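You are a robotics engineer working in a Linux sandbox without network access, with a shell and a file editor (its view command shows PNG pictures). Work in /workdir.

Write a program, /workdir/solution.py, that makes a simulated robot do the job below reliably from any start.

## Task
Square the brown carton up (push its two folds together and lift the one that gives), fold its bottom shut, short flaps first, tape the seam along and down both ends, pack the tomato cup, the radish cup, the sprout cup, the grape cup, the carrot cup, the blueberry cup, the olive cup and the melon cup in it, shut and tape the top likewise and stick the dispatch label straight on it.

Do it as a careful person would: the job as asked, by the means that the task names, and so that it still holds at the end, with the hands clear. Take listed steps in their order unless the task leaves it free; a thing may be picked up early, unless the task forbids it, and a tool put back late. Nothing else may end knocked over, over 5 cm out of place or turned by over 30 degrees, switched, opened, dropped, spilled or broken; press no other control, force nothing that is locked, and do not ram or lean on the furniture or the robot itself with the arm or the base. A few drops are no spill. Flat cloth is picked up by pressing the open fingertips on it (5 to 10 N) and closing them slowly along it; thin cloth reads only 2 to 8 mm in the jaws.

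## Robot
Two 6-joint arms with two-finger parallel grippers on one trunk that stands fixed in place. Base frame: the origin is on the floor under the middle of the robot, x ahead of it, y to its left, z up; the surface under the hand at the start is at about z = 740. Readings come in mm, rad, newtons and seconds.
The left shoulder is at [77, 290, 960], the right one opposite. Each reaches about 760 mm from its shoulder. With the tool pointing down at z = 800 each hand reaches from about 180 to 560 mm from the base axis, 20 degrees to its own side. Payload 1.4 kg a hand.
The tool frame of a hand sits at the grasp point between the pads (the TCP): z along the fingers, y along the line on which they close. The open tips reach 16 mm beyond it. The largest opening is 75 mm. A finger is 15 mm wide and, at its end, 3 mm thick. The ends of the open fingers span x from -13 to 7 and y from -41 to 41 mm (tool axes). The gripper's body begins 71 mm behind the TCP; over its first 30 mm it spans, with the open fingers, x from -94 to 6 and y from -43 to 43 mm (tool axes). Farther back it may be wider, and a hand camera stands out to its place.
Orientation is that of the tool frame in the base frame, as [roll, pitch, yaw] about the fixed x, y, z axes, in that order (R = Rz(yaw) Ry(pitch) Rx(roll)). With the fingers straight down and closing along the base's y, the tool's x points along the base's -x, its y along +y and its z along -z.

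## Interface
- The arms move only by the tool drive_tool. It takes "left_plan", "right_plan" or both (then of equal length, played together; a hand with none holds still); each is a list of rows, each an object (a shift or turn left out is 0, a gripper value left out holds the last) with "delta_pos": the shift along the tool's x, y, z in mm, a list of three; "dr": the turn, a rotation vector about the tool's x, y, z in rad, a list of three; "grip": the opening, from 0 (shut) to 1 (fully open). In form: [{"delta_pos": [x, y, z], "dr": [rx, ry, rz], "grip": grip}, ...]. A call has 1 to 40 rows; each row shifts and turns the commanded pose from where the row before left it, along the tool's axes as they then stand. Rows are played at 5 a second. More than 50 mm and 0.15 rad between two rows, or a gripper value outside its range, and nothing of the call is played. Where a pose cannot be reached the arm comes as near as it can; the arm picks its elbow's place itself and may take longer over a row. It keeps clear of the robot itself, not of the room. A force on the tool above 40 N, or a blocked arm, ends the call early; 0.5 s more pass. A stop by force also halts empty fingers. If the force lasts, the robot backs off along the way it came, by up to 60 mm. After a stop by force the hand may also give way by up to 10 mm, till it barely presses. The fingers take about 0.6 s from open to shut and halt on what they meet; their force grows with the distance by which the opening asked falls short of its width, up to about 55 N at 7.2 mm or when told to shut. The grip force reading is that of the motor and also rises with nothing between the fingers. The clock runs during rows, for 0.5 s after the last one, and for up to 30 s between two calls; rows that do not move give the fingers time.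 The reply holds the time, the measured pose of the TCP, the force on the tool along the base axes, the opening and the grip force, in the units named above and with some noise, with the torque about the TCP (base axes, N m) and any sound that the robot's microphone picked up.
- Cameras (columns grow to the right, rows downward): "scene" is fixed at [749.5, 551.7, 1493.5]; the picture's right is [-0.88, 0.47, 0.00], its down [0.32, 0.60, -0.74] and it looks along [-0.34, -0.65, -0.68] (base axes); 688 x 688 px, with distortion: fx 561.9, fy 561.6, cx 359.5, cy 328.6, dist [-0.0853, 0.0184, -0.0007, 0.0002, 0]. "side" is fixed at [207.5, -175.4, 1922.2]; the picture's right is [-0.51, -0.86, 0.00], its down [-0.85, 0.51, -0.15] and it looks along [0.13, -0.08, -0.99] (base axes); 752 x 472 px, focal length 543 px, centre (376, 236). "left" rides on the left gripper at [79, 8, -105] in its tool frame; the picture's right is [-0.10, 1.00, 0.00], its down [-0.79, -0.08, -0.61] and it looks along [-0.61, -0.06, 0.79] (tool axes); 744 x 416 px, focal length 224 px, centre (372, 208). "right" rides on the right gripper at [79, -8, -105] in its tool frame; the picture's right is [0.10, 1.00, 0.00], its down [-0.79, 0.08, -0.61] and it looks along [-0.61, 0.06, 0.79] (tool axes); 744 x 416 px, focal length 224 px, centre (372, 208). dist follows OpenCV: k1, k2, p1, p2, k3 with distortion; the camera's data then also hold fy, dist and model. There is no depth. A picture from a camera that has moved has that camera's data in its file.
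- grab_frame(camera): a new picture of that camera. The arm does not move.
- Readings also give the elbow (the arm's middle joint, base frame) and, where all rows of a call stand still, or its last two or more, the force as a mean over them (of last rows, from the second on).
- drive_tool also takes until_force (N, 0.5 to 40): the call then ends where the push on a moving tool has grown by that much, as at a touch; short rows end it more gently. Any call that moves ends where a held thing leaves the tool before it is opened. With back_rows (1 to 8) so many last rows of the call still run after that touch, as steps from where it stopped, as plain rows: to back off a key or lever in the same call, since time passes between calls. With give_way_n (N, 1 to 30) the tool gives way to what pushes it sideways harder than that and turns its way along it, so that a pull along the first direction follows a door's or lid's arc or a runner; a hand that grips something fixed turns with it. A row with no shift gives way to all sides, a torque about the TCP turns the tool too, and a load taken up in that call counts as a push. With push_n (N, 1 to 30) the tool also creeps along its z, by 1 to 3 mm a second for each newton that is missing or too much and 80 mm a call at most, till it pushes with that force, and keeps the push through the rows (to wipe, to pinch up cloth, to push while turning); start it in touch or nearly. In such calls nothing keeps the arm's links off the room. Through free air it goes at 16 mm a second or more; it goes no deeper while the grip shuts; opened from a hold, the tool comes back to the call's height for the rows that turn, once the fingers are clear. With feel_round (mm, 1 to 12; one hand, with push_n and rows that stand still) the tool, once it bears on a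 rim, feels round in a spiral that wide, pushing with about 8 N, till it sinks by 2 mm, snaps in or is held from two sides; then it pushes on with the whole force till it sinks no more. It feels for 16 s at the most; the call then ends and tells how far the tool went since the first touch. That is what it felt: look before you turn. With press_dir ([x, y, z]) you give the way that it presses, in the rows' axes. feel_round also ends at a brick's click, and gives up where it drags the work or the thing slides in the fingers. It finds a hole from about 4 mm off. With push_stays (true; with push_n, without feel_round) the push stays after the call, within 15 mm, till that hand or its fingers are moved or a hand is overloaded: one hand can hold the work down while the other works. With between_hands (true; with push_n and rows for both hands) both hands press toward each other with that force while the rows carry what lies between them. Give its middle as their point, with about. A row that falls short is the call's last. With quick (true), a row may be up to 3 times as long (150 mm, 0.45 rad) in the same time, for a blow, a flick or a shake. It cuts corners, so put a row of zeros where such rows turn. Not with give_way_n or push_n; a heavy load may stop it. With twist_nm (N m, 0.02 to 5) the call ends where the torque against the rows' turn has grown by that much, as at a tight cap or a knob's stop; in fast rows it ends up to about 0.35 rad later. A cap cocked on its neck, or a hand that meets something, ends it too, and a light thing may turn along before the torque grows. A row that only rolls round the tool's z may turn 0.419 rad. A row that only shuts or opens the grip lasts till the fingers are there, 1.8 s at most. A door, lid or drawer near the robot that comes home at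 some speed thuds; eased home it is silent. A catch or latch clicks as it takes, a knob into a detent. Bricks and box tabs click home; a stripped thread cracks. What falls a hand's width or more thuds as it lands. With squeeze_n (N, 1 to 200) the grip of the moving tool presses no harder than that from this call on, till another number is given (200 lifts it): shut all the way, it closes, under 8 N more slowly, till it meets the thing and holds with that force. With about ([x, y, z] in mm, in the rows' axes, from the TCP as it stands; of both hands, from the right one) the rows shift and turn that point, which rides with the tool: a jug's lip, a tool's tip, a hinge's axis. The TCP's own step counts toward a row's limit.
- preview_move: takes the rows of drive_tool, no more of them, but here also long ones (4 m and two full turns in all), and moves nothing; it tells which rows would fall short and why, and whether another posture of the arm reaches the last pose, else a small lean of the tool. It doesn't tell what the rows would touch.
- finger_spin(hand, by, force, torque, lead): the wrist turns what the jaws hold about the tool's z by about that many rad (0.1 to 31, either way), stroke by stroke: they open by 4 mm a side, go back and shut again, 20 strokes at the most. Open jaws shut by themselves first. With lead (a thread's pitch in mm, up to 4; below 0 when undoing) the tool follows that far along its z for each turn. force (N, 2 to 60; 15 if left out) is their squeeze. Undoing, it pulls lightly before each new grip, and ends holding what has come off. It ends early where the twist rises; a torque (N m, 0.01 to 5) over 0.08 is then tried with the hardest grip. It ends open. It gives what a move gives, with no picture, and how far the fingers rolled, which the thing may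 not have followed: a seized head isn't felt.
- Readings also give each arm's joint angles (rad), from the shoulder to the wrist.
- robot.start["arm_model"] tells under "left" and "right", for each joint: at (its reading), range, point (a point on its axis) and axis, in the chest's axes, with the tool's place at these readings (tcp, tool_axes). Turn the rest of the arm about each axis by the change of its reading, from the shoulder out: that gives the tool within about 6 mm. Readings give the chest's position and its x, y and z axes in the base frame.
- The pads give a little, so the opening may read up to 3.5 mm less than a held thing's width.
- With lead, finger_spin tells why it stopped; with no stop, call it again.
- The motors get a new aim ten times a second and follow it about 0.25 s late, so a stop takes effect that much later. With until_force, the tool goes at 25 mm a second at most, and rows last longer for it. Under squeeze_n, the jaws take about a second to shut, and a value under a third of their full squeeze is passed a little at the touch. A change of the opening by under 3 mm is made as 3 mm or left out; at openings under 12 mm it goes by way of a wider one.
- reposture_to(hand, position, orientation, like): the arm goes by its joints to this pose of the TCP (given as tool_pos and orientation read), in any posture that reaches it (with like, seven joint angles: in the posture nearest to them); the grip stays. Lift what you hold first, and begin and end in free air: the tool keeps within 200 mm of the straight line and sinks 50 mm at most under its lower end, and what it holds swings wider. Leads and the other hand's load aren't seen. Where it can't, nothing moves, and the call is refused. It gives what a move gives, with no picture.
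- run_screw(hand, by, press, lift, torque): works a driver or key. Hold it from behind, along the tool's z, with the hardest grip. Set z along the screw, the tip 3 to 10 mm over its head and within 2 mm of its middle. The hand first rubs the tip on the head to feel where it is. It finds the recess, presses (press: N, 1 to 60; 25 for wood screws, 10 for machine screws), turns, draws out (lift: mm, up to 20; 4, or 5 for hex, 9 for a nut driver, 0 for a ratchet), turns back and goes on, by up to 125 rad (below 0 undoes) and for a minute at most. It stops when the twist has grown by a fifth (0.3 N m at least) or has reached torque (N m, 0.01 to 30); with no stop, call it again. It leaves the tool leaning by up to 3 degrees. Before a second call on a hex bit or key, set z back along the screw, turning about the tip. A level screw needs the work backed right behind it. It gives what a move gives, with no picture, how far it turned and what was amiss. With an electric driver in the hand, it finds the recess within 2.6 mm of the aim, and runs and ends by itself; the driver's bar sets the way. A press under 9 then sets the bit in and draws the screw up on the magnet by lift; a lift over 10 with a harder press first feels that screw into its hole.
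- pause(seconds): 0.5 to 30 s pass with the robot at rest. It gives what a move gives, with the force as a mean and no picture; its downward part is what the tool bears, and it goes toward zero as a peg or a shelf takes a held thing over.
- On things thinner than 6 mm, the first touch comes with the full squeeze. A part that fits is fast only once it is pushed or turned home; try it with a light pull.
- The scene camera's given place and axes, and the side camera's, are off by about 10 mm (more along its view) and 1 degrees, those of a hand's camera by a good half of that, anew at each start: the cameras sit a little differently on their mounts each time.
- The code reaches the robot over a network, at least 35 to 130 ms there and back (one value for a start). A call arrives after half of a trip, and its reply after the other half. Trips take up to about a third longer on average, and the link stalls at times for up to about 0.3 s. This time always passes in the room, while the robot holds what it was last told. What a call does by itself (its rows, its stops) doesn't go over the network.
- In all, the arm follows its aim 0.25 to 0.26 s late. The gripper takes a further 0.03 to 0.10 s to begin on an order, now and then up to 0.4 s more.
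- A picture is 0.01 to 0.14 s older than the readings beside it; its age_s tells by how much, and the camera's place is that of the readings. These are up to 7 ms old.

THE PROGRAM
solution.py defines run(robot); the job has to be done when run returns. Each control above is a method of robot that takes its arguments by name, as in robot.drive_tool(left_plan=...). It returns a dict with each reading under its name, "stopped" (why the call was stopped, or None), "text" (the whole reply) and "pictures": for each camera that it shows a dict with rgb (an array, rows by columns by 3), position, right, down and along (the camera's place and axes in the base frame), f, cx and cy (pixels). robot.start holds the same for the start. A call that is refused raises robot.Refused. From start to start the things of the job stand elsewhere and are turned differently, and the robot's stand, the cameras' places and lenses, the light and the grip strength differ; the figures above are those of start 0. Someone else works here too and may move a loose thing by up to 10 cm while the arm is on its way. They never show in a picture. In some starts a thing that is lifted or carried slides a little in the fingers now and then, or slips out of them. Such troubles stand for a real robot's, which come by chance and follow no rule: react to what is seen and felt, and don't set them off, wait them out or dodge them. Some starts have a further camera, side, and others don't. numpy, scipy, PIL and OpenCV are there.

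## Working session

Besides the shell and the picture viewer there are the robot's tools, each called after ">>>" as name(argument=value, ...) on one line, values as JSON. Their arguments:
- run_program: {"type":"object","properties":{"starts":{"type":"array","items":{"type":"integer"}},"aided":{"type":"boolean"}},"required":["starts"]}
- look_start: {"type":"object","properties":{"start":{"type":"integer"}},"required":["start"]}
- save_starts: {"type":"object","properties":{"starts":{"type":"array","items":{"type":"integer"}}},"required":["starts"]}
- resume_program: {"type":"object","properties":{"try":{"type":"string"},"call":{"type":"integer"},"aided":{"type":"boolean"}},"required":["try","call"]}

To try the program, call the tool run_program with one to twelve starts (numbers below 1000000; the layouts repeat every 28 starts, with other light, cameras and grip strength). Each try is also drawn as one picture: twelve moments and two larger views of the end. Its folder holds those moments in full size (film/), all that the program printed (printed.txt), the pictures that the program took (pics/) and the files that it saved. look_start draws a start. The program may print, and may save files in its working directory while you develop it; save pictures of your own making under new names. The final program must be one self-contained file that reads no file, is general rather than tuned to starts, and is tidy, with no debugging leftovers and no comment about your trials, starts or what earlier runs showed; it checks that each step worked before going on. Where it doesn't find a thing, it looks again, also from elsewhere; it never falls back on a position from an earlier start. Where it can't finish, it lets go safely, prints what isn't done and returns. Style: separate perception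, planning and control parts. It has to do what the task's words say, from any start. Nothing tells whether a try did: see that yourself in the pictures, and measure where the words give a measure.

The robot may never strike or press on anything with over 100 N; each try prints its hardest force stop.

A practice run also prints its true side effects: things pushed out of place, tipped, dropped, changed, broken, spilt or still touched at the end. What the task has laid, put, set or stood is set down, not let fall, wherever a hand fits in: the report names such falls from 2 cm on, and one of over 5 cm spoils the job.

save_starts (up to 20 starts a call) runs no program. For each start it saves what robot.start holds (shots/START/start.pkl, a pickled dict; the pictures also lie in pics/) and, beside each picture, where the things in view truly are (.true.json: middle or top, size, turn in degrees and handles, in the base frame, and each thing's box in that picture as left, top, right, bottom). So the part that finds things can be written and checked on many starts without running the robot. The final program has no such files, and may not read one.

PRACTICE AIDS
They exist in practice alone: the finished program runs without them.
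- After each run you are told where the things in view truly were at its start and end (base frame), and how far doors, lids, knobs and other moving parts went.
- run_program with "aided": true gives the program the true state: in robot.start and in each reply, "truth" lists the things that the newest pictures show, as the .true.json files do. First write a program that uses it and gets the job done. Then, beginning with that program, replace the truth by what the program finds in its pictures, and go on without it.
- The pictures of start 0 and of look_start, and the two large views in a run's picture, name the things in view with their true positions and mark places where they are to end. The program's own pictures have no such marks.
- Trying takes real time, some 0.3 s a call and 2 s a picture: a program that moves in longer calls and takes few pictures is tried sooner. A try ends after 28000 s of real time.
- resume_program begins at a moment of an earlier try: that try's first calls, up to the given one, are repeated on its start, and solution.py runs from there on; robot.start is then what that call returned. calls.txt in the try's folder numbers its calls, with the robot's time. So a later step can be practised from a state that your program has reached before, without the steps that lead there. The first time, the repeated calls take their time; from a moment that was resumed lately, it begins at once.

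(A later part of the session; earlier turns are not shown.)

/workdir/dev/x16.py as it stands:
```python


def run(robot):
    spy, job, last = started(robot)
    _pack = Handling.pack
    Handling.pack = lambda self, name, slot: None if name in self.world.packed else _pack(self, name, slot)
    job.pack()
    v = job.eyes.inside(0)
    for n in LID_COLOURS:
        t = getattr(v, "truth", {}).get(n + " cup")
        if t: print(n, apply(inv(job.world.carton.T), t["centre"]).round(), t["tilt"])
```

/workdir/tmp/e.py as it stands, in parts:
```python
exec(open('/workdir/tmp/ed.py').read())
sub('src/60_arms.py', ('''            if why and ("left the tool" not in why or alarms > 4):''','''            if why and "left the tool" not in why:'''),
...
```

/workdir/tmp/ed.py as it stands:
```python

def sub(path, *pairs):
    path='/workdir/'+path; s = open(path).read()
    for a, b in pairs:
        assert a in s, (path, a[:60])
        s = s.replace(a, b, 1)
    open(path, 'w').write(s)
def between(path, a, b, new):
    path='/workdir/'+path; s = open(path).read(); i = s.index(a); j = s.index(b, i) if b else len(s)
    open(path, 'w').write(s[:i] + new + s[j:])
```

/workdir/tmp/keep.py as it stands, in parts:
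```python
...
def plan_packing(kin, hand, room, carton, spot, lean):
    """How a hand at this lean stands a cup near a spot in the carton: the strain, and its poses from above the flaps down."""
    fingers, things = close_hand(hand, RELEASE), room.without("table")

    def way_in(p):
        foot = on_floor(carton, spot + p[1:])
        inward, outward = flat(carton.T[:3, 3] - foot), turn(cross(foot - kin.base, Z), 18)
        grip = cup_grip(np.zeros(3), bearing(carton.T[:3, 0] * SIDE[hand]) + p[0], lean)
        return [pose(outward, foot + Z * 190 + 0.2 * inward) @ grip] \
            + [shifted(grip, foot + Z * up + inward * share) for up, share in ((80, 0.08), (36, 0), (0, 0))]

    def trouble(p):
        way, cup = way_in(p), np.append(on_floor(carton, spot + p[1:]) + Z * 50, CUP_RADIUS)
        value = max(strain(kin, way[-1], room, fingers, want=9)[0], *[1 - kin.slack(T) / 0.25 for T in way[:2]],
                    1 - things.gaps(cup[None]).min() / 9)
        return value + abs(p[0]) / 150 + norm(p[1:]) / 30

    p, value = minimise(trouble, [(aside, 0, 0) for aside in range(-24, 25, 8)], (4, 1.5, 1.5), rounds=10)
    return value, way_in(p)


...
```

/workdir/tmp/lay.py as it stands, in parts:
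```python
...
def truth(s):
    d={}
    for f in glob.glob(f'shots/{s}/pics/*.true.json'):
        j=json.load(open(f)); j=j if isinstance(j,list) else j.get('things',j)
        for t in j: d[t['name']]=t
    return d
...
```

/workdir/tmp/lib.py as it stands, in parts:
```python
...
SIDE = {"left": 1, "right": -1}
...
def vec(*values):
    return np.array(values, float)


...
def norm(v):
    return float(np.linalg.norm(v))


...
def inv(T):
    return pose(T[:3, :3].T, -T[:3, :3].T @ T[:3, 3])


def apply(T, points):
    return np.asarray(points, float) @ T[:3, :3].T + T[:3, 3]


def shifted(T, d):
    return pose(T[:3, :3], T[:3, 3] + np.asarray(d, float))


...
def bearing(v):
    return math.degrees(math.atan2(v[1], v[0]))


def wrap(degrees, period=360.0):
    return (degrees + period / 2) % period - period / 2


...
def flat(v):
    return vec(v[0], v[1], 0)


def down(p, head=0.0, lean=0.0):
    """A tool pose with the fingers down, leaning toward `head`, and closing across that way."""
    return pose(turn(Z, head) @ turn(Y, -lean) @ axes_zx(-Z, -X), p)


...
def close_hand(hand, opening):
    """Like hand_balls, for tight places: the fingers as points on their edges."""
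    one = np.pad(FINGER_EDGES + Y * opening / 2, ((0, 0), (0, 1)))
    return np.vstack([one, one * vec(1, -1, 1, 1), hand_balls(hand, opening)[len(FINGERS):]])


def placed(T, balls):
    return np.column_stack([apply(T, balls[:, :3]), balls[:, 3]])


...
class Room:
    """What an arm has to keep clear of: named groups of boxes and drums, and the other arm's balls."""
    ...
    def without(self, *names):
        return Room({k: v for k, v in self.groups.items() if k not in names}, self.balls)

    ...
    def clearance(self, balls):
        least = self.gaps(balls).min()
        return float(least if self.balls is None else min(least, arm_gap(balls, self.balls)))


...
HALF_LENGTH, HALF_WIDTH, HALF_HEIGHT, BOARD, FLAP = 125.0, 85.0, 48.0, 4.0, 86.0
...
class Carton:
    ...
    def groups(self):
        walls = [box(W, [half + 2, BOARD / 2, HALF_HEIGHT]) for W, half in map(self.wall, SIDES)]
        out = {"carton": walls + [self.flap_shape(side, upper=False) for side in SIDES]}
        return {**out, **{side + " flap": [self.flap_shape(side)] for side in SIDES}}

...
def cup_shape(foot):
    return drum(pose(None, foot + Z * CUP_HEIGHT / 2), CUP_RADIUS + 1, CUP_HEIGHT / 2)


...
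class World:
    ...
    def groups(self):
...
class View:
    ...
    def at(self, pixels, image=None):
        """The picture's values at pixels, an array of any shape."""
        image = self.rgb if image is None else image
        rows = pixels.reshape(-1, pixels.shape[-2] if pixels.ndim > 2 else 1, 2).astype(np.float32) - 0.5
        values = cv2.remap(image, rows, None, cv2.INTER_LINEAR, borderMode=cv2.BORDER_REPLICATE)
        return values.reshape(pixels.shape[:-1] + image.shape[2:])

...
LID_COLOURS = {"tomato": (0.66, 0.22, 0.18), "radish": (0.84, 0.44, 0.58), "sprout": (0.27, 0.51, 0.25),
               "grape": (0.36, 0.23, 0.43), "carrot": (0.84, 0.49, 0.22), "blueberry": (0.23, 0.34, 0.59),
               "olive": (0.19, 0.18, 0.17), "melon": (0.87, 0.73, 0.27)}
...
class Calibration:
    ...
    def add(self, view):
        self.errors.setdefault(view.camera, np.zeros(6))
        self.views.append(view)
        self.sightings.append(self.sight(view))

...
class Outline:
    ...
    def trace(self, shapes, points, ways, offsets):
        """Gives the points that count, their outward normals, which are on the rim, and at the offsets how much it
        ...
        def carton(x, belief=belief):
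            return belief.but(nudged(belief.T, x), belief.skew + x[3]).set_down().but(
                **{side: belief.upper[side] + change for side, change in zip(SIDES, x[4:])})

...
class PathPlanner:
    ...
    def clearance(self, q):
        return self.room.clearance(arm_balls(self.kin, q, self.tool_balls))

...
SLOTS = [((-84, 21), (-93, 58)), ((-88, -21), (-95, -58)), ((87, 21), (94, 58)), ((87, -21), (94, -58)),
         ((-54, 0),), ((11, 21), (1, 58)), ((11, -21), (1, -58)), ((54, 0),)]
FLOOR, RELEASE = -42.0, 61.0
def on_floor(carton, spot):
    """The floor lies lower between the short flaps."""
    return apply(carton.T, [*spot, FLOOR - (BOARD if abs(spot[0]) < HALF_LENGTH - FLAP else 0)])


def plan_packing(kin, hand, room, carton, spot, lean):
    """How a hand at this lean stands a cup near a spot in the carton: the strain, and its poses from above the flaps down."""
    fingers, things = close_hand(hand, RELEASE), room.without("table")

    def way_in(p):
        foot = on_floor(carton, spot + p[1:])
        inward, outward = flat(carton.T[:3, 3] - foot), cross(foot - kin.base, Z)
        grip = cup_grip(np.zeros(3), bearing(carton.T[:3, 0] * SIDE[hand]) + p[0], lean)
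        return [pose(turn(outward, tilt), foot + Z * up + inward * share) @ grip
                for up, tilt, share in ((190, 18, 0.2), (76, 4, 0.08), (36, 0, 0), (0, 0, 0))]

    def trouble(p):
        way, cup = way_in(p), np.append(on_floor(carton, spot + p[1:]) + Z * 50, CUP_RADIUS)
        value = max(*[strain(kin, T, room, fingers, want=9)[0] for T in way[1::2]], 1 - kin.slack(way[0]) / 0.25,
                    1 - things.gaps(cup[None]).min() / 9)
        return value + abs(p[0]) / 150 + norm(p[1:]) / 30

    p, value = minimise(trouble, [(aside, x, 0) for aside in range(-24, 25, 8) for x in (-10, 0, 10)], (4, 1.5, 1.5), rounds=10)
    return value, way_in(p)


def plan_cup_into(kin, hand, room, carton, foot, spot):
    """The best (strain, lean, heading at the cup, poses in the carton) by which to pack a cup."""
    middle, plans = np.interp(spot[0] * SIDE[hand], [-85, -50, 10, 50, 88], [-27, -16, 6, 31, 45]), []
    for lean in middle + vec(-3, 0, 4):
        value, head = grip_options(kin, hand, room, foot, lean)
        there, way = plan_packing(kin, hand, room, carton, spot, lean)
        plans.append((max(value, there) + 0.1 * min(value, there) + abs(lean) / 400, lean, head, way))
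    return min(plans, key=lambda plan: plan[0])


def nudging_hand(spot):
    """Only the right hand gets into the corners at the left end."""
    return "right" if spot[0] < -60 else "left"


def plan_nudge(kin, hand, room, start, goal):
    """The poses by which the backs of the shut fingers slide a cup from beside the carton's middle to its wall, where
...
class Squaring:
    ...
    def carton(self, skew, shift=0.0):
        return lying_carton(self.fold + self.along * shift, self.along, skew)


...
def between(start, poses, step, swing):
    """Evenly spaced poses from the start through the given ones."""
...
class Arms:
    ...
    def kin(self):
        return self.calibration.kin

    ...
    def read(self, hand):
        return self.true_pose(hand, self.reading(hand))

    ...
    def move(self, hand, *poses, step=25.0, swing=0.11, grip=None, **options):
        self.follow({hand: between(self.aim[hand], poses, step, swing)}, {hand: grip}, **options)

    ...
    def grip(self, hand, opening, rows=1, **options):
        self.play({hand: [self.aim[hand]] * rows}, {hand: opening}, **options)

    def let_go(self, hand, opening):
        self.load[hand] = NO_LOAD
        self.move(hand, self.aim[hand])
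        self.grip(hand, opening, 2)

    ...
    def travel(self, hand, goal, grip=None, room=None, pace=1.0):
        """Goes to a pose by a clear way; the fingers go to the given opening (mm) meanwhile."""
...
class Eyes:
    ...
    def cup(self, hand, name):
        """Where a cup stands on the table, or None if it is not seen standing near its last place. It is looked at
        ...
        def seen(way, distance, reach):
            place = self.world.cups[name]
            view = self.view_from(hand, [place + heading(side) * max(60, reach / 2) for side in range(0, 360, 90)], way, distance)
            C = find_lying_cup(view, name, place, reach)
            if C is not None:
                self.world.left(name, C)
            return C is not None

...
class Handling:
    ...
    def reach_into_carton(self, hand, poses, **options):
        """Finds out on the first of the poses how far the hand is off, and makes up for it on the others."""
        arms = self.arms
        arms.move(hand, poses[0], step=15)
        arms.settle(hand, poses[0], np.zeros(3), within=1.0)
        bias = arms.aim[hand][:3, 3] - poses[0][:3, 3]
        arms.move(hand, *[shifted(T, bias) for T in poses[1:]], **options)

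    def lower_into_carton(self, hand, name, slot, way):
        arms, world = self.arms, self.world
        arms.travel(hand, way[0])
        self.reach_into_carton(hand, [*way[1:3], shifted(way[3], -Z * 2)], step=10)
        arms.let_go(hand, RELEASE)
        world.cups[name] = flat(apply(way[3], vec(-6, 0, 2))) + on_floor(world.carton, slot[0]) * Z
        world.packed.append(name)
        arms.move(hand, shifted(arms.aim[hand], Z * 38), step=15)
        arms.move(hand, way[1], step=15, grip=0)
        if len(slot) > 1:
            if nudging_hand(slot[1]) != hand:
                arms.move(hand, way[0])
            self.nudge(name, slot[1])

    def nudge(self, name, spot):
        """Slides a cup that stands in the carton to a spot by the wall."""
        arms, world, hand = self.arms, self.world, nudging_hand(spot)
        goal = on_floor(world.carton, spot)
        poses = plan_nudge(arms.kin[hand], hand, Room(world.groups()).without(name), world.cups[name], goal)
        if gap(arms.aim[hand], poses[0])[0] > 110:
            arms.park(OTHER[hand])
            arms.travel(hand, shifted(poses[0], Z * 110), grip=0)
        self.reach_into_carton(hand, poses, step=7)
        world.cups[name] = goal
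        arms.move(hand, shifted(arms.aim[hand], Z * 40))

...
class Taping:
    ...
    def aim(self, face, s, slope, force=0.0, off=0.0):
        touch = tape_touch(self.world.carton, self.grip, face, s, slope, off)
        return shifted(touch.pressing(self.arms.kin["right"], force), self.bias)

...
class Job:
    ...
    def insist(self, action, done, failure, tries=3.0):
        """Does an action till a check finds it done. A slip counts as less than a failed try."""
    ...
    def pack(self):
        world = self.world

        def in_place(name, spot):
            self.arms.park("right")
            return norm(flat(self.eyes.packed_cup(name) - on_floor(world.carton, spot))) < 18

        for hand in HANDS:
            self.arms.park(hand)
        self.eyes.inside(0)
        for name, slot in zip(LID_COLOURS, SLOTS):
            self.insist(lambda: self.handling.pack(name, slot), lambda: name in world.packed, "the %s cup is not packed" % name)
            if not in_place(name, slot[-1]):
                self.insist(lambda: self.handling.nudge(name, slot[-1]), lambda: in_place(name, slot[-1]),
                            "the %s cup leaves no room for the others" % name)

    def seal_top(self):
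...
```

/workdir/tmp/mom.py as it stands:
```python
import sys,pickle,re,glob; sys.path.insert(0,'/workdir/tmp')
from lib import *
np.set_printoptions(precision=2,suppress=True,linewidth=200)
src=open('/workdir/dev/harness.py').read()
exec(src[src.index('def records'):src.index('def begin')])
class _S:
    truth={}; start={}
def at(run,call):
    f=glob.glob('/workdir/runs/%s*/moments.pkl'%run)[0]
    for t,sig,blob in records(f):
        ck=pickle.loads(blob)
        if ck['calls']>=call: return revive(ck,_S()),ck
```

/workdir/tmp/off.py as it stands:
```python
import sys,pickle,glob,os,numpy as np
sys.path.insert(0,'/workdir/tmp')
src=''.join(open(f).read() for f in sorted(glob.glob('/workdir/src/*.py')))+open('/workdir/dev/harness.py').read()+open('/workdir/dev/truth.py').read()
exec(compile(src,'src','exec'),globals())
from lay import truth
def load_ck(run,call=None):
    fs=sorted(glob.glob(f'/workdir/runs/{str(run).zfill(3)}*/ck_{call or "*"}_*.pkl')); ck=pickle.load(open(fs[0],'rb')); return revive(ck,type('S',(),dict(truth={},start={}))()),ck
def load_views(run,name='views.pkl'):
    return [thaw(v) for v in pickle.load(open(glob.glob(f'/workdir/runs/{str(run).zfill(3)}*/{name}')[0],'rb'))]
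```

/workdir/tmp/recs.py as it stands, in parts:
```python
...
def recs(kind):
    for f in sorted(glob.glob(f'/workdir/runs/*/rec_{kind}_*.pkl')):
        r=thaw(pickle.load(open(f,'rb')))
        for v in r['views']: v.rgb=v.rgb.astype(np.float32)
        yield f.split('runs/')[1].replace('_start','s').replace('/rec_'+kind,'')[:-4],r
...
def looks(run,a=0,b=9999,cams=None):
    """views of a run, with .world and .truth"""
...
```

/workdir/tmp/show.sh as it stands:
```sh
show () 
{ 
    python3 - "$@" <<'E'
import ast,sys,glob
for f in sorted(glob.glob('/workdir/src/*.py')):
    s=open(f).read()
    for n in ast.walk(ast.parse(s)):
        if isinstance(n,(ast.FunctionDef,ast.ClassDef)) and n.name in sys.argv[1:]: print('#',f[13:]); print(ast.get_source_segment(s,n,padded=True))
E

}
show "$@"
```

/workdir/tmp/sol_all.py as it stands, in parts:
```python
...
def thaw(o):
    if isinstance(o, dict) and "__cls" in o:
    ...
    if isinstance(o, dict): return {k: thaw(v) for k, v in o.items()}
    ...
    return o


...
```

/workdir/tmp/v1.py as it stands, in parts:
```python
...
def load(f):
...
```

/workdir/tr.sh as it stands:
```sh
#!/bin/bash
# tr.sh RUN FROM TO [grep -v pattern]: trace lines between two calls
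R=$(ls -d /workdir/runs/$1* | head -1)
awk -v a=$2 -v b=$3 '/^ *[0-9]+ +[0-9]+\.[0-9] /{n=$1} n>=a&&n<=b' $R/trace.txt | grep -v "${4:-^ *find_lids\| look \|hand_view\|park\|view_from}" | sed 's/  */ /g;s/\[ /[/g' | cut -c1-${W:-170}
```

```bash
cd /workdir && cat > tmp/e1.py <<'EOF'
exec(open('/workdir/tmp/ed.py').read())
sub('src/52_grips.py',
 ("((-54, 0),)", "((-57, 0),)"), ("((54, 0),)", "((57, 0),)"),
 ("        return value + abs(p[0]) / 150 + norm(p[1:]) / 30\n",
  "        brink = abs(abs(spot[0] + p[1]) - (HALF_LENGTH - FLAP))\n        return value + abs(p[0]) / 150 + norm(p[1:]) / 30 + max(0, 17 - brink) / 4\n"),
 ('''"""How a hand at this lean stands a cup near a spot in the carton: the strain, and its poses from above the flaps down."""''',
  '''"""How a hand at this lean stands a cup near a spot in the carton: the strain, and its poses from above the flaps
    down. Close to the edge of a short flap a cup would tilt."""'''),
 ('''def plan_cup_into(kin, hand, room, carton, foot, spot):
    """The best (strain, lean, heading at the cup, poses in the carton) by which to pack a cup."""
    middle, plans = np.interp(spot[0] * SIDE[hand], [-85, -50, 10, 50, 88], [-27, -16, 6, 31, 45]), []
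    for lean in middle + vec(-3, 0, 4):
''', '''def packing_lean(hand, spot):
    return np.interp(spot[0] * SIDE[hand], [-85, -50, 10, 50, 88], [-27, -16, 6, 31, 45])


def plan_cup_into(kin, hand, room, carton, foot, spot):
    """The best (strain, lean, heading at the cup, poses in the carton) by which to pack a cup."""
    plans = []
    for lean in packing_lean(hand, spot) + vec(-3, 0, 4):
'''))
between('src/72_handling.py', "    def lower_into_carton(", "    def nudge(", '''    def leave_in_carton(self, hand, name, spot, way):
        arms, world = self.arms, self.world
        arms.let_go(hand, RELEASE)
        world.cups[name] = flat(apply(way[3], vec(-6, 0, 2))) + on_floor(world.carton, spot) * Z
        arms.move(hand, shifted(arms.aim[hand], Z * 38), step=15)
        arms.move(hand, way[1], step=15, grip=0)

    def lower_into_carton(self, hand, name, slot, way):
        self.arms.travel(hand, way[0])
        self.reach_into_carton(hand, [*way[1:3], shifted(way[3], -Z * 2)], step=10)
        self.world.packed.append(name)
        self.leave_in_carton(hand, name, slot[0], way)
        if len(slot) > 1:
            if nudging_hand(slot[1]) != hand:
                self.arms.move(hand, way[0])
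            self.nudge(name, slot[1])

    def reseat(self, name, spot):
        """Lifts a cup that has tilted over the edge of a short flap, and stands it at its spot."""
        arms, world, hand = self.arms, self.world, "left"
        _, way = plan_packing(arms.kin[hand], hand, arms.room(hand).without(name), world.carton, vec(*spot), packing_lean(hand, spot))
        astray = flat(world.cups[name] - apply(way[3], vec(-6, 0, 2)))
        arms.travel(hand, shifted(way[0], astray), grip=RELEASE + 5)
        self.reach_into_carton(hand, [shifted(T, astray) for T in way[1:]], step=10)
        arms.grip(hand, 0, 2, squeeze_n=12)
        arms.move(hand, *[shifted(arms.aim[hand], Z * up - astray * share) for up, share in ((14, 0), (14, 0.8), (0, 0.8))], step=6)
        self.leave_in_carton(hand, name, spot, way)

''')
sub('src/80_job.py',
 ('''                self.insist(lambda: self.handling.nudge(name, slot[-1]), lambda: in_place(name, slot[-1]),
                            "the %s cup leaves no room for the others" % name)
''','''                mend = self.handling.nudge if len(slot) > 1 else self.handling.reseat
                self.insist(lambda: mend(name, slot[-1]), lambda: in_place(name, slot[-1]), "the %s cup is not at its spot" % name)
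'''))
EOF
python3 tmp/e1.py; cat src/*.py > tmp/lib.py; cat > tmp/q1.py <<'EOF'
exec(open('/workdir/tmp/mom.py').read())
import re
for run in ['134_start313','134_start326','134_start341','134_start321','134_start336','134_start338','132_start324']:
    tr=open('/workdir/runs/%s/trace.txt'%run).read()
    calls=[int(m) for m in re.findall(r'^(\d+) \S+ lower_into_car\S+ +[LR]\[ *\d+ +-?\d+ +(?:9|10)\d\d',tr,re.M)]
    out=[]; seen=set()
    for c in calls:
        job,ck=at(run,c-2); w=job.world; k=len(w.packed)
        if k in (4,7) and k not in seen:
            seen.add(k)
            hand='left'; name=list(LID_COLOURS)[k]; spot=vec(*SLOTS[k][0])
            room=job.arms.room(hand).without(name)
            r=[]
            for lean in packing_lean(hand,spot)+vec(-3,0,4):
                v,way=plan_packing(job.arms.kin[hand],hand,room,w.carton,spot,lean)
                p=apply(inv(w.carton.T),apply(way[3],vec(-6,0,2)))
                gaps=Room({n:[cup_shape(w.cups[n])] for n in w.packed}).clearance(placed(way[3],close_hand(hand,53)))
                r.append('%.2f (%.0f %.0f) gap %.1f'%(v,p[0],p[1],gaps))
            print(run,c,name,' | '.join(r))
EOF
python3 tmp/q1.py; grep -n "lower_into_car\|nudge" runs/134_start326/trace.txt | tail -12 | cut -c1-60 | tr '\n' ';';  grep "lower_into_car" runs/134_start313/trace.txt | tail -2 | cut -c1-60
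```

```text
134_start313 570 carrot 0.90 (-56 -0) gap 4.2 | 0.86 (-56 -1) gap 4.3 | 1.40 (-57 -0) gap 0.7
134_start326 555 carrot 1.17 (-56 -1) gap 0.4 | 1.17 (-56 -1) gap 0.8 | 1.31 (-56 -0) gap 3.2
134_start341 607 carrot 1.36 (-56 2) gap -0.3 | 1.36 (-56 1) gap 0.4 | 1.43 (-57 1) gap -0.6
134_start321 608 carrot 0.76 (-56 -1) gap 5.5 | 0.83 (-56 0) gap 5.1 | 1.42 (-57 -0) gap 0.9
134_start321 682 melon 0.82 (56 -4) gap 4.2 | 0.82 (56 -4) gap 4.5 | 0.82 (56 -4) gap 4.6
134_start336 601 carrot 1.40 (-56 1) gap -1.4 | 1.38 (-56 -0) gap -1.1 | 1.49 (-56 2) gap -0.7
134_start336 692 melon 0.64 (56 -5) gap 7.2 | 0.65 (56 -5) gap 6.2 | 0.67 (56 -5) gap 5.7
134_start338 594 carrot 0.68 (-56 0) gap 5.6 | 0.75 (-56 0) gap 5.4 | 1.40 (-57 -0) gap -0.2
134_start338 686 melon 0.77 (56 -5) gap 5.8 | 0.76 (56 -5) gap 5.8 | 0.76 (56 -5) gap 5.0
132_start324 603 carrot 0.59 (-56 -0) gap 6.7 | 1.02 (-56 -0) gap 6.2 | 1.47 (-56 -1) gap 3.5
132_start324 681 melon 0.87 (56 1) gap 3.8 | 0.86 (56 1) gap 3.9 | 0.81 (56 1) gap 4.5
748:534 1120.8 lower_into_car:2648 L[407 -50 883] e[-1 -3  0;753:539 1130.6 nudge:2664       L[415 -50 886] e[-1 -4  0] a;773:555 1161.7 lower_into_car:2642 L[ 406   71 1000] e[ 0 -4;779:561 1169.8 lower_into_car:2647 L[419  72 845] e[-1 -5 -1;780:562 1171.3 lower_into_car:2648 L[418  70 890] e[ 0 -3  2;787:567 1180.2 nudge:2661       L[403  14 958] e[ 0 -2  2] a;791:571 1188.9 nudge:2664       L[403  25 889] e[-1 -4  0] a;798:576 1201.2 nudge:2661       L[411  10 957] e[-1 -2  3] a;804:582 1211.5 nudge:2664       L[413  27 891] e[ 0 -2  0] a;811:587 1224.1 nudge:2661       L[410  11 956] e[-1 -4  2] a;817:593 1234.5 nudge:2664       L[411  28 891] e[-1 -3  0] a;829:    self.insist(lambda: self.handling.nudge(name, slot[-;576 1251.0 lower_into_car:2647 L[396  78 844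] e[-3  1  1] a0
577 1253.0 lower_into_car:2648 L[392  79 888] e[-2  1  2] a0
```

```bash
cd /workdir && cat > tmp/q1.py <<'EOF'
exec(open('/workdir/tmp/mom.py').read())
for run,c in [('134_start313',568),('134_start326',553),('134_start341',605),('134_start336',599),('134_start338',592)]:
    job,ck=at(run,c); w=job.world
    hand='left'; name='carrot'; spot=vec(*SLOTS[4][0])
    room=job.arms.room(hand).without(name)
    v,way=plan_packing(job.arms.kin[hand],hand,room,w.carton,spot,packing_lean(hand,spot))
    Ti=inv(w.carton.T)
    B=placed(way[3],close_hand(hand,53))
    out=[]
    for n in ('tomato','radish'):
        g=Room({n:[cup_shape(w.cups[n])]}).gaps(B).min(0); k=np.argmin(g)
        out.append('%s %s gap %.1f at %s tool %s'%(n,apply(Ti,w.cups[n]).round(),g[k],apply(Ti,B[k,:3]).round(),close_hand(hand,53)[k,:3].round()))
    print(run,'head %.0f'%wrap(bearing(-way[3][:3,0])-bearing(w.carton.T[:3,0])),'skew %.0f'%w.carton.skew,out)
    kin=job.arms.kin['right']
    import lib
    for gx in (-93,-99):
        vals=[]
        _m=lib.minimise
        def m(*a,**k):
            r=_m(*a,**k); vals.append(r[1]); return r
        lib.minimise=m
        r2=Room(w.groups()).without(*w.packed)
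        plan_nudge(kin,'right',r2,on_floor(w.carton,(-84,21)),on_floor(w.carton,(gx,58)))
        lib.minimise=_m
        print('   nudge',gx,np.round(vals,2),end='')
    print()
EOF
python3 tmp/q1.py; bash tmp/show.sh cup_shape strain
```

```text
134_start313 head -3 skew 88 ['tomato [-86.  56. -42.] gap 4.4 at [-62.  34.  16.] tool [ 3. 35.  1.]', 'radish [-92. -54. -42.] gap 4.3 at [-66. -35.  16.] tool [  3. -35.   1.]']
   nudge -93 [0.48]   nudge -99 [0.71]
134_start326 head -11 skew 88 ['tomato [-88.  43. -42.] gap 0.8 at [-62.  30.   2.] tool [ 2. 30. 16.]', 'radish [-92. -56. -42.] gap 3.0 at [-70. -34.  16.] tool [  3. -35.   1.]']
   nudge -93 [0.49]   nudge -99 [0.71]
134_start341 head -17 skew 89 ['tomato [-84.  47. -42.] gap 0.7 at [-59.  34.   2.] tool [ 2. 30. 16.]', 'radish [-90. -53. -42.] gap 0.4 at [-74. -29.  16.] tool [  3. -35.   1.]']
   nudge -93 [0.49]   nudge -99 [2.27]
134_start336 head -7 skew 88 ['tomato [-86.  47. -42.] gap -1.1 at [-64.  31.   2.] tool [ 2. 30. 16.]', 'radish [-91. -50. -42.] gap -0.1 at [-68. -34.  16.] tool [  3. -35.   1.]']
   nudge -93 [0.49]   nudge -99 [0.72]
134_start338 head -2 skew 88 ['tomato [-91.  56. -42.] gap 7.6 at [-65.  33.   9.] tool [ 2. 32.  9.]', 'radish [-94. -51. -42.] gap 5.4 at [-67. -32.   9.] tool [  2. -32.   9.]']
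   nudge -93 [0.48]   nudge -99 [0.72]
# 35_things.py
def cup_shape(foot):
    return drum(pose(None, foot + Z * CUP_HEIGHT / 2), CUP_RADIUS + 1, CUP_HEIGHT / 2)
# 50_paths.py
def strain(kin, T, room, tool_balls, skip=None, want=25.0):
    """How awkward a tool pose is: 0 with room to spare, 1 at a joint's end or in touch, more beyond.
    The balls that `skip` picks may touch. Also gives the arm's balls."""
    q = kin.inverse(T)
    if q is None:
        return 6 + norm(T[:3, 3] - kin.base) / 200, None
    balls = arm_balls(kin, q, tool_balls)
    tested = balls if skip is None else np.delete(balls, skip, 0)
    return max(0.0, 1 - kin.margin(q) / 0.35, 1 - room.clearance(tested) / want), balls
```

```bash
cd /workdir && cat > tmp/q2.py <<'EOF'
exec(open('/workdir/tmp/recs.py').read())
for run in ['134_start326','134_start341','134_start336','134_start313','134_start338','134_start321']:
    rs=[]
    with open('/workdir/runs/'+run+'/looks.pkl','rb') as f:
        while True:
            try: rs.append(pickle.load(f))
            except EOFError: break
    out={}
    for k,r in enumerate(rs[:-4]):
        r=thaw(r); w=r['world']
        if w.packed and r['view']['camera']=='left' and len(w.packed) not in out and len(w.packed)<6:
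            Ti=inv(thaw(rs[k+3])['world'].carton.T); s=''
            for n in ('tomato','radish'):
                t=r['view']['truth'].get(n+' cup')
                if t and n in w.packed: s+='%s%s '%(n[0],apply(Ti,np.array(t['centre']))[:2].round().astype(int))
            out[len(w.packed)]=s+'c%s'%inv(Ti)[:2,3].round().astype(int)
    print(run[-3:],' | '.join(out.values()))
EOF
python3 tmp/q2.py | tr -s ' '
```

```text
326 t[-89 47] c[424 23] | t[-89 46] r[-96 -56] c[424 23] | t[-90 47] r[-96 -56] c[424 22] | t[-90 48] r[-96 -55] c[423 22] | t[-90 48] r[-96 -55] c[423 22]
341 t[-85 46] c[419 27] | t[-86 46] r[-94 -57] c[420 27] | t[-86 46] r[-94 -57] c[419 26] | t[-86 46] r[-94 -57] c[419 26] | t[-86 46] r[-94 -56] c[419 26]
336 t[-92 47] c[420 19] | t[-91 47] r[-96 -53] c[420 20] | t[-90 46] r[-94 -54] c[420 22] | t[-89 47] r[-94 -53] c[420 22] | t[-89 47] r[-94 -53] c[419 22]
313 t[-92 60] c[391 26] | t[-92 60] r[-98 -54] c[390 26] | t[-90 60] r[-96 -54] c[391 28] | t[-90 58] r[-96 -56] c[393 28] | t[-90 57] r[-97 -57] c[394 27]
338 t[-90 58] c[394 30] | t[-91 58] r[-102 -54] c[393 29] | t[-90 57] r[-101 -55] c[395 30] | t[-90 58] r[-94 -51] c[386 37] | t[-90 58] r[-94 -50] c[385 36]
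321 t[-89 56] c[393 30] | t[-90 57] r[-98 -54] c[392 30] | t[-89 57] r[-97 -54] c[392 31] | t[-89 57] r[-97 -55] c[392 30] | t[-89 57] r[-98 -54] c[392 30]
```

```bash
cd /workdir && for r in 134_start326 134_start341 134_start313; do grep -m1 -A7 " nudge:" runs/$r/trace.txt | cut -c1-150 | tr -s ' ' | cut -d' ' -f1,3-; done; for r in runs/132_* runs/126_*; do grep -A12 "===== pack" $r/trace.txt | grep -m1 "true at" | sed -E 's/.*true at (\[.*\] yaw [-0-9]+).*/\1/' | tr -s ' ' | tr '\n' ' '; done; bash tmp/show.sh packing_site lies_near
```

```text
447 nudge:2661 R[391 78 950] e[-1 -3 2] a0 F[-3 -2 -1] o0.0 
448 reach_into_car:2635 R[391 78 839] e[-1 -3 1] a0 F[0 0 3] o0.0 
449 reach_into_car:2636 R[392 80 838] e[-1 -3 1] a0 F[-6 -4 0] o0.0 
450 reach_into_car:2638 R[420 90 843] e[-1 -3 -1] a1 F[-4 -2 -2] o0.0 
451 nudge:2664 R[420 90 881] e[-2 -3 -3] a1 F[ 0 1 -3] o0.0 
452 park:2231 R[ 128 -562 982] e[-2 -1 -3] a0 F[ 2 -4 2] o0.0 
453 hand_view:2300 L[ 365 87 1144] e[-1 -3 2] a1 F[1 0 1] o0.0 
454 look left ftf=1 rtf=0 btf=-1 ltf=0 rw=92 ([338.0, 25.0, 790.0], 92.0, 90)
441 nudge:2661 R[389 74 946] e[-3 -1 -2] a1 F[2 1 1] o0.0 
442 reach_into_car:2635 R[390 75 836] e[-2 0 -2] a1 F[0 1 2] o0.0 
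443 reach_into_car:2636 R[392 75 837] e[-3 0 -3] a1 F[-6 -3 0] o0.0 
444 reach_into_car:2636 R[393 75 837] e[-2 -1 -3] a1 F[-3 -1 1] o0.0 
445 reach_into_car:2638 R[419 86 840] e[-3 0 -7] a1 F[ 1 0 -3] o0.0 
446 nudge:2664 R[419 85 882] e[-3 -2 -5] a1 F[-1 0 -2] o0.0 
447 park:2231 R[ 128 -562 983] e[-2 -1 -2] a1 F[ 0 -4 2] o0.0 
448 hand_view:2300 L[ 316 22 1022] e[ 0 3 -1] a1 F[ 2 -4 2] o0.0 
440 nudge:2661 R[379 89 950] e[-2 -2 2] a0 F[-7 -6 -2] o0.0 
441 reach_into_car:2635 R[379 90 842] e[-2 0 4] a0 F[-3 -2 2] o0.0 
442 reach_into_car:2636 R[380 90 838] e[-2 0 3] a0 F[-4 -2 1] o0.0 
443 reach_into_car:2638 R[408 95 842] e[-1 0 0] a1 F[ 3 2 -2] o0.0 
444 nudge:2664 R[408 95 880] e[ 0 0 -2] a1 F[-2 0 -4] o0.0 
445 park:2231 R[ 132 -562 985] e[ 2 -2 0] a1 F[ 2 -3 2] o0.0 
446 hand_view:2300 L[ 402 62 1123] e[-1 2 4] a1 F[-6 2 -6] o0.0 
447 look left btf=1 ftf=1 rtf=0 ltf=0 ([307.0, 39.0, 790.0], 86.0, 90)
[394. 32. 790.] yaw -95 [394. 32. 790.] yaw -95 [396. 31. 790.] yaw -95 [394. 30. 790.] yaw -95 [388. 28. 790.] yaw -95 [395. 26. 790.] yaw -95 [398. 34. 790.] yaw -96 [401. 29. 790.] yaw -95 [399. 31. 790.] yaw -96 [394. 31. 790.] yaw -95 [395. 31. 790.] yaw -94 [389. 29. 790.] yaw -95 [394. 31. 790.] yaw -96 [395. 36. 790.] yaw -95 [398. 27. 790.] yaw -94 [391. 32. 790.] yaw -95 [392. 30. 790.] yaw -95 [380. 28. 790.] yaw -97 [397. 28. 790.] yaw -95 [381. 35. 790.] yaw -96 [387. 30. 790.] yaw -95 [391. 32. 790.] yaw -95 # 10_geometry.py
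def lies_near(T, goal, far, angle):
    """Whether a thing on the table is within so many mm and degrees of a place."""
    return norm(flat(T[:3, 3] - goal[:3, 3])) < far and abs(yaw_to(T, goal)) < angle
# 54_carton_moves.py
def packing_site(site):
    """Farther left, where the left hand gets at all corners of the carton."""
    return shifted(site, Y * 112 - X * 16) @ pose(turn(Z, -7))
```

```bash
cd /workdir && for r in 134_start326 134_start341 134_start336 134_start313; do awk '/===== turn_over/,/===== pack/' runs/$r/trace.txt | grep "stand_up\|true at\|slide" | tail -9 | cut -c1-100 | tr -s ' ' | sed -E 's/ pitch ([-0-9]+) roll.*/ p\1/; s/ a[0-9]+ F.*//' | uniq | tr '\n' ';'; echo; echo; done; bash tmp/show.sh plan_stand_up
```

```text
 true at [436. -82. 829.] yaw -89 p90;407 872.4 stand_up:2838 L[269 -73 933] e[-2 -3 0];408 873.9 stand_up:2839 L[327 -90 926] e[ 0 -2 1];409 875.3 stand_up:2840 L[327 -91 926] e[ 0 -3 2];410 880.9 stand_up:2844 L[472 20 907] e[ 0 -2 5];413 884.3 stand_up:2847 L[466 38 954] e[-1 -2 -1]; true at [397. 32. 790.] yaw -96 p-0; true at [397. 32. 790.] yaw -96 p180;

 true at [439. -79. 829.] yaw -89 p90; true at [439. -79. 829.] yaw -89 p-90;400 856.6 stand_up:2838 L[275 -64 932] e[-1 4 0];401 858.2 stand_up:2839 L[332 -80 924] e[-2 4 0];402 859.4 stand_up:2840 L[332 -80 926] e[-1 3 2];403 865.0 stand_up:2844 L[476 23 903] e[2 2 2];406 868.5 stand_up:2847 L[470 40 950] e[ 1 2 -3]; true at [394. 28. 790.] yaw -96 p0;

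 true at [438. -80. 829.] yaw -88 p90;463 969.4 stand_up:2838 L[272 -70 928] e[-3 1 -2];464 971.0 stand_up:2839 L[329 -85 921] e[-3 2 -3];465 972.3 stand_up:2840 L[329 -86 922] e[-2 1 -1];466 977.9 stand_up:2844 L[474 15 900] e[ 1 -3 1];469 981.5 stand_up:2847 L[466 36 947] e[-1 -1 -4]; true at [392. 25. 790.] yaw -95 p0;

 true at [455. -76. 829.] yaw -87 p90;401 913.8 stand_up:2838 L[285 -66 931] e[-3 1 3];402 915.4 stand_up:2839 L[344 -82 927] e[-1 3 4];403 916.9 stand_up:2840 L[344 -83 926] e[-1 2 3];404 922.5 stand_up:2844 L[474 23 906] e[-1 2 5];407 926.3 stand_up:2847 L[469 41 954] e[-2 0 1]; true at [394. 29. 790.] yaw -94 p0;

# 54_carton_moves.py
def plan_stand_up(kin, hand, carton, room, goal):
    """The tool poses by which one hand, holding the lying carton's uppermost flap, stands it up at the goal.
    The flap may bend a little on the way, but not so far inward that it stays in the way of the short ones."""
    body, balls = Room(carton.but(np.eye(4)).groups()), hand_balls(hand, 30)

    def grips(p, flip, path):
        bends = np.interp(np.linspace(0, 1, len(path)), [0.35, 0.85], p[2:]) + carton.upper["far"]
        return [flap_grip(carton, p[0], p[1], bend, flip) for bend in bends]

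    def trouble(p, flip, path=carry_path(carton, goal, 4)):
        local = grips(p, flip, path)
        values = [strain(kin, T @ grip, room, balls)[0] for T, grip in zip(path, local)]
        for T, grip in ((path[0], local[0]), (path[-1], local[-1])):
            gaps = body.gaps(placed(grip, balls))
            gaps[body.names.index("far flap"), FINGERS] = 99
            values += [1 - gaps.min() / 16, strain(kin, backed(T @ grip, 50), room, balls)[0]]
        strained = np.maximum(0, np.abs(p - [0, 0, 0, -3.5]) - [75, 50, 15, 11.5]) @ [0.1, 0.1, 0.2, 0.3]
        return max(values) + 0.2 * np.mean(values) + abs(p[0]) / 300 + np.abs(p[2:]).sum() / 150 + strained

    seeds = [(along, slant, -10, 7) for along in (-60, 0, 60) for slant in (-45, -25, 0, 25, 45)]
    value, flip, p = min((value, flip, tuple(p)) for flip in (1, -1)
                         for p, value in [minimise(lambda p: trouble(p, flip), seeds, (15, 10, 8, 8), rounds=12)])
    path = carry_path(carton, goal, 6)
    return value, [T @ grip for T, grip in zip(path, grips(np.array(p), flip, path))]
```

```bash
cd /workdir && cat > tmp/e1.py <<'EOF'
exec(open('/workdir/tmp/ed.py').read())
sub('src/52_grips.py',
 ("[(aside, x, 0) for aside in range(-24, 25, 8) for x in (-10, 0, 10)]", "[(aside, 0, 0) for aside in range(-24, 25, 8)]"),
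 ("((-57, 0),)", "((-55, 0),)"), ("((57, 0),)", "((55, 0),)"), ("max(0, 17 - brink) / 4", "max(0, 14 - brink) / 4"))
EOF
python3 tmp/e1.py; ./mk.sh dev/x16.py; cat src/*.py > tmp/lib.py; cat > tmp/q1.py <<'EOF'
exec(open('/workdir/tmp/mom.py').read())
import re
for run in ['134_start313','134_start326','134_start341','134_start321','132_start324','132_start332','126_start310','126_start315']:
    tr=open('/workdir/runs/%s/trace.txt'%run).read()
    calls=[int(m) for m in re.findall(r'^(\d+) \S+ lower_into_car\S+ +[LR]\[ *\d+ +-?\d+ +(?:9|10)\d\d',tr,re.M)]
    out=[]; seen=set()
    for c in calls:
        job,ck=at(run,c-2); w=job.world; k=len(w.packed)
        if k in (4,7) and k not in seen:
            seen.add(k)
            hand='left'; name=list(LID_COLOURS)[k]; spot=vec(*SLOTS[k][0])
            room=job.arms.room(hand).without(name)
            v,way=min((plan_packing(job.arms.kin[hand],hand,room,w.carton,spot,lean) for lean in packing_lean(hand,spot)+vec(-3,0,4)),key=lambda r:r[0])
            p=apply(inv(w.carton.T),apply(way[3],vec(-6,0,2)))
            gaps=Room({n:[cup_shape(w.cups[n])] for n in w.packed}).clearance(placed(way[3],close_hand(hand,53)))
            out.append('%s %.2f (%.0f %.0f) gap %.1f'%(name,v,p[0],p[1],gaps))
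    print(run,out)
EOF
python3 tmp/q1.py; W=80 ./tr.sh 134_start313 577 583
```

```text
134_start313 ['carrot 0.63 (-53 -1) gap 6.7']
134_start326 ['carrot 0.93 (-53 -2) gap 3.2']
134_start341 ['carrot 1.18 (-53 1) gap 0.8']
134_start321 ['carrot 0.51 (-53 -1) gap 7.7', 'melon 0.75 (53 -4) gap 4.8']
132_start324 ['carrot 0.36 (-53 -3) gap 9.3', 'melon 0.59 (53 0) gap 6.5']
132_start332 ['carrot 0.49 (-53 2) gap 8.3', 'melon 0.57 (53 -0) gap 6.9']
126_start310 ['carrot 0.40 (-53 -0) gap 8.7', 'melon 0.59 (54 -6) gap 6.6']
126_start315 ['carrot 0.54 (-53 -2) gap 7.2', 'melon 0.59 (53 -5) gap 6.6']
577 1253.0 lower_into_car:2648 L[392 79 888] e[-2 1 2] a0 F[6 -6 0] o33.2 
 fit_carton 0.93 at [394. 27. 793.] yaw -94 pitch 0 roll 0 skew 88 up [1, 2, 1, 
 true at [394. 29. 790.] yaw -94 pitch -0 roll -0 skew 88 up [0, 1, 1, 1] low [9
582 1263.4 nudge:2661 L[371 23 957] e[-1 2 3] a0 F[-5 4 -2] o0.2 
583 1265.7 reach_into_car:2635 L[372 22 848] e[0 0 4] a0 F[1 -1 2] o0.2 
```

>>> resume_program(try="134_start313", call=577, aided=true)

```text
start 313: the program ran to its end; ended at 1452 s after 137 calls; force stops 0; side effects: none; picture: runs/135_start313/film.png
truly, at the start (base frame, mm): brown carton middle [366.0, 56.0, 742.0], turned -105.0 degrees; tomato cup middle [211.0, 199.0, 770.0], turned -89.0 degrees; brown carton inside top [326.0, 67.0, 828.0], turned -105.0 degrees; radish cup middle [240.0, -665.0, 770.0], turned -138.0 degrees; sprout cup middle [317.0, 260.0, 770.0], turned 127.0 degrees; grape cup middle [232.0, 356.0, 770.0], turned 128.0 degrees; carrot cup middle [565.0, -40.0, 770.0], turned -180.0 degrees; blueberry cup middle [604.0, 282.0, 770.0], turned 138.0 degrees; olive cup middle [500.0, 235.0, 770.0], turned 29.0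 degrees; melon cup middle [632.0, 164.0, 770.0], turned 107.0 degrees; dispatch label middle [388.0, -623.0, 815.0], turned -72.0 degrees; brown carton back bottom flap middle [234.0, -84.0, 752.0], turned to 0.0 degrees (shut 90.0, open 0.0); brown carton back wall middle [322.0, -108.0, 752.0], turned to 178.0 degrees (shut 90.0, open 0.0); brown carton left bottom flap middle [292.0, 118.0, 749.0], turned to 0.0 degrees (shut 90.0, open 0.0); brown carton left wall middle [377.0, 95.0, 749.0], turned to 2.0 degrees (shut 90.0, open 0.0); brown carton front bottom flap middle [278.0, 80.0, 742.0], turned to 0.0 degrees (shut 90.0, open 0.0)
truly, at the end (base frame, mm): brown carton middle [307.0, 39.0, 790.0], turned 85.0 degrees; tomato cup middle [458.0, 113.0, 777.0], turned 131.0 degrees; brown carton inside top [394.0, 32.0, 748.0], turned 85.0 degrees; radish cup middle [345.0, 128.0, 777.0], turned 11.0 degrees; sprout cup middle [441.0, -73.0, 777.0], turned 130.0 degrees; grape cup middle [329.0, -62.0, 777.0], turned 90.0 degrees; carrot cup middle [394.0, 84.0, 777.0], turned 129.0 degrees; blueberry cup middle [450.0, 22.0, 774.0], turned 50.0 degrees; olive cup middle [341.0, 28.0, 774.0], turned -23.0 degrees; melon cup middle [393.0, -24.0, 777.0], turned 26.0 degrees; dispatch label middle [388.0, -623.0, 815.0], turned -72.0 degrees; brown carton front top flap middle [308.0, 39.0, 881.0], turned to 1.1 degrees (shut 90.0, open 0.0); brown carton left top flap middle [384.0, -98.0, 877.0], turned to -1.4 degrees (shut 90.0, open 0.0); brown carton back top flap middle [479.0, 19.0, 881.0], turned to 1.0 degrees (shut 90.0, open 0.0); brown carton right top flap middle [404.0, 156.0, 877.0], turned to -0.3 degrees (shut 90.0, open 0.0); brown carton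 left wall middle [384.0, -97.0, 790.0], turned to 91.9 degrees (shut 90.0, open 0.0)
truly, parts that move: brown carton back bottom flap turns from 90 (shut) to 0 (open) degrees: 0 at the start, -10.3 to 90.4 on the way, 90.1 at the end; brown carton back wall turns from 90 (shut) to 0 (open) degrees: 178 at the start, 45 to 178 on the way, 88.1 at the end; brown carton left bottom flap turns from 90 (shut) to 0 (open) degrees: 0 at the start, 0 to 151.5 on the way, 89.8 at the end; brown carton left wall turns from 90 (shut) to 0 (open) degrees: 2 at the start, 2 to 120 on the way, 91.9 at the end; brown carton front bottom flap turns from 90 (shut) to 0 (open) degrees: 0 at the start, -5.7 to 90.5 on the way, 90.1 at the end; brown carton back top flap turns from 90 (shut) to 0 (open) degrees: 0 at the start, -2.7 to 4.6 on the way, 1 at the end; brown carton left top flap turns from 90 (shut) to 0 (open) degrees: 0 at the start, -1.4 to 2.8 on the way, -1.4 at the end; brown carton front top flap turns from 90 (shut) to 0 (open) degrees: 0 at the start, 0 to 9.2 on the way, 1.1 at the end
resumed at 577 off 0.0
tomato [-90.  58. -16.] 0
radish [-96. -56. -16.] 0
sprout [ 97.  55. -16.] 0
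grape [ 95. -57. -16.] 0
carrot [-56.  -4. -16.] 0
blueberry [  1.  57. -19.] 0
olive [  4. -52. -19.] 0
melon [ 52.   4. -16.] 0
```

```bash
cd /workdir && awk '/^489 /,/^600 /' runs/134_start332/trace.txt | grep -v "find_lids *$" | grep -i "??\|lying\|lift_cup:25[67]\|leave_cup.*o7\|find_lids" | cut -c1-150 | tr -s ' ' | awk '{k=$3; if ($1=="find_lids") next; print}' | head -50; cat > tmp/q2.py <<'EOF'
exec(open('/workdir/tmp/recs.py').read())
vs=looks('134_start332',484,600,['left'])
last={}
for v in vs:
    for n,t in v.truth.items():
        if n.endswith(' cup'):
            s=(tuple(np.round(t['centre']).astype(int).tolist()),int(t['tilt']))
            if n not in last or norm(np.array(last[n][0])-s[0])>8: print(v.call,n,s,end='; '); last[n]=s
EOF
python3 tmp/q2.py
```

```text
489 1040.0 lift_cup:2574 L[357 429 877] e[ 3 1 -2] a1 F[-2 -2 -2] o39.8 stopped in row 4 (left hand): the held thing left the tool; the commanded 
528 1083.6 lift_cup:2566 L[462 404 793] e[0 1 0] a0 F[-1 0 3] o74.9 
529 1086.8 lift_cup:2567 L[463 403 792] e[1 0 0] a0 F[-1 1 1] o53.0 
530 1088.4 lift_cup:2574 L[462 404 871] e[ 1 1 -3] a0 F[ 0 0 -3] o53.0 
535 1095.2 leave_cup:2595 L[568 399 861] e[ 0 0 -2] a0 F[-1 0 -3] o74.9 
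550 1114.3 lift_cup:2566 L[437 453 777] e[-1 0 2] a0 F[0 0 2] o74.9 
551 1116.7 lift_cup:2567 L[437 453 775] e[-1 0 0] a0 F[-3 -1 0] o53.0 
552 1118.1 lift_cup:2574 L[438 453 853] e[-1 0 -2] a0 F[-1 0 -4] o53.0 
557 1126.6 leave_cup:2595 L[350 422 843] e[ 0 -1 -3] a0 F[ 1 1 -4] o74.9 
573 1150.6 lift_cup:2566 L[350 425 776] e[-1 1 0] a1 F[-1 0 2] o74.9 
574 1153.0 lift_cup:2567 L[351 424 775] e[ 0 0 -1] a0 F[1 2 0] o53.0 
575 1154.4 lift_cup:2574 L[349 426 854] e[ 0 1 -2] a0 F[ 0 0 -3] o53.0 
580 1164.2 leave_cup:2595 L[372 426 862] e[-1 1 -2] a0 F[ 1 -1 -4] o74.9 
588 1177.5 lift_cup:2566 L[402 423 800] e[-1 1 0] a1 F[0 0 2] o74.9 
589 1180.1 lift_cup:2567 L[402 423 798] e[-1 0 -2] a0 F[2 1 0] o53.0 
590 1181.5 lift_cup:2574 L[399 421 877] e[-2 -1 -3] a0 F[ 2 0 -4] o53.0 
486 tomato cup ((353, 432, 770), 0); 486 radish cup ((468, -488, 770), 0); 486 sprout cup ((526, 277, 770), 0); 486 grape cup ((337, 256, 770), 0); 486 carrot cup ((431, 304, 770), 0); 486 blueberry cup ((467, 402, 770), 0); 486 olive cup ((641, 322, 770), 0); 486 melon cup ((672, 421, 770), 0); 493 tomato cup ((417, 448, 764), 84); 537 blueberry cup ((574, 400, 770), 0); 559 tomato cup ((350, 402, 764), 84); 582 tomato cup ((400, 426, 770), 0); 
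```

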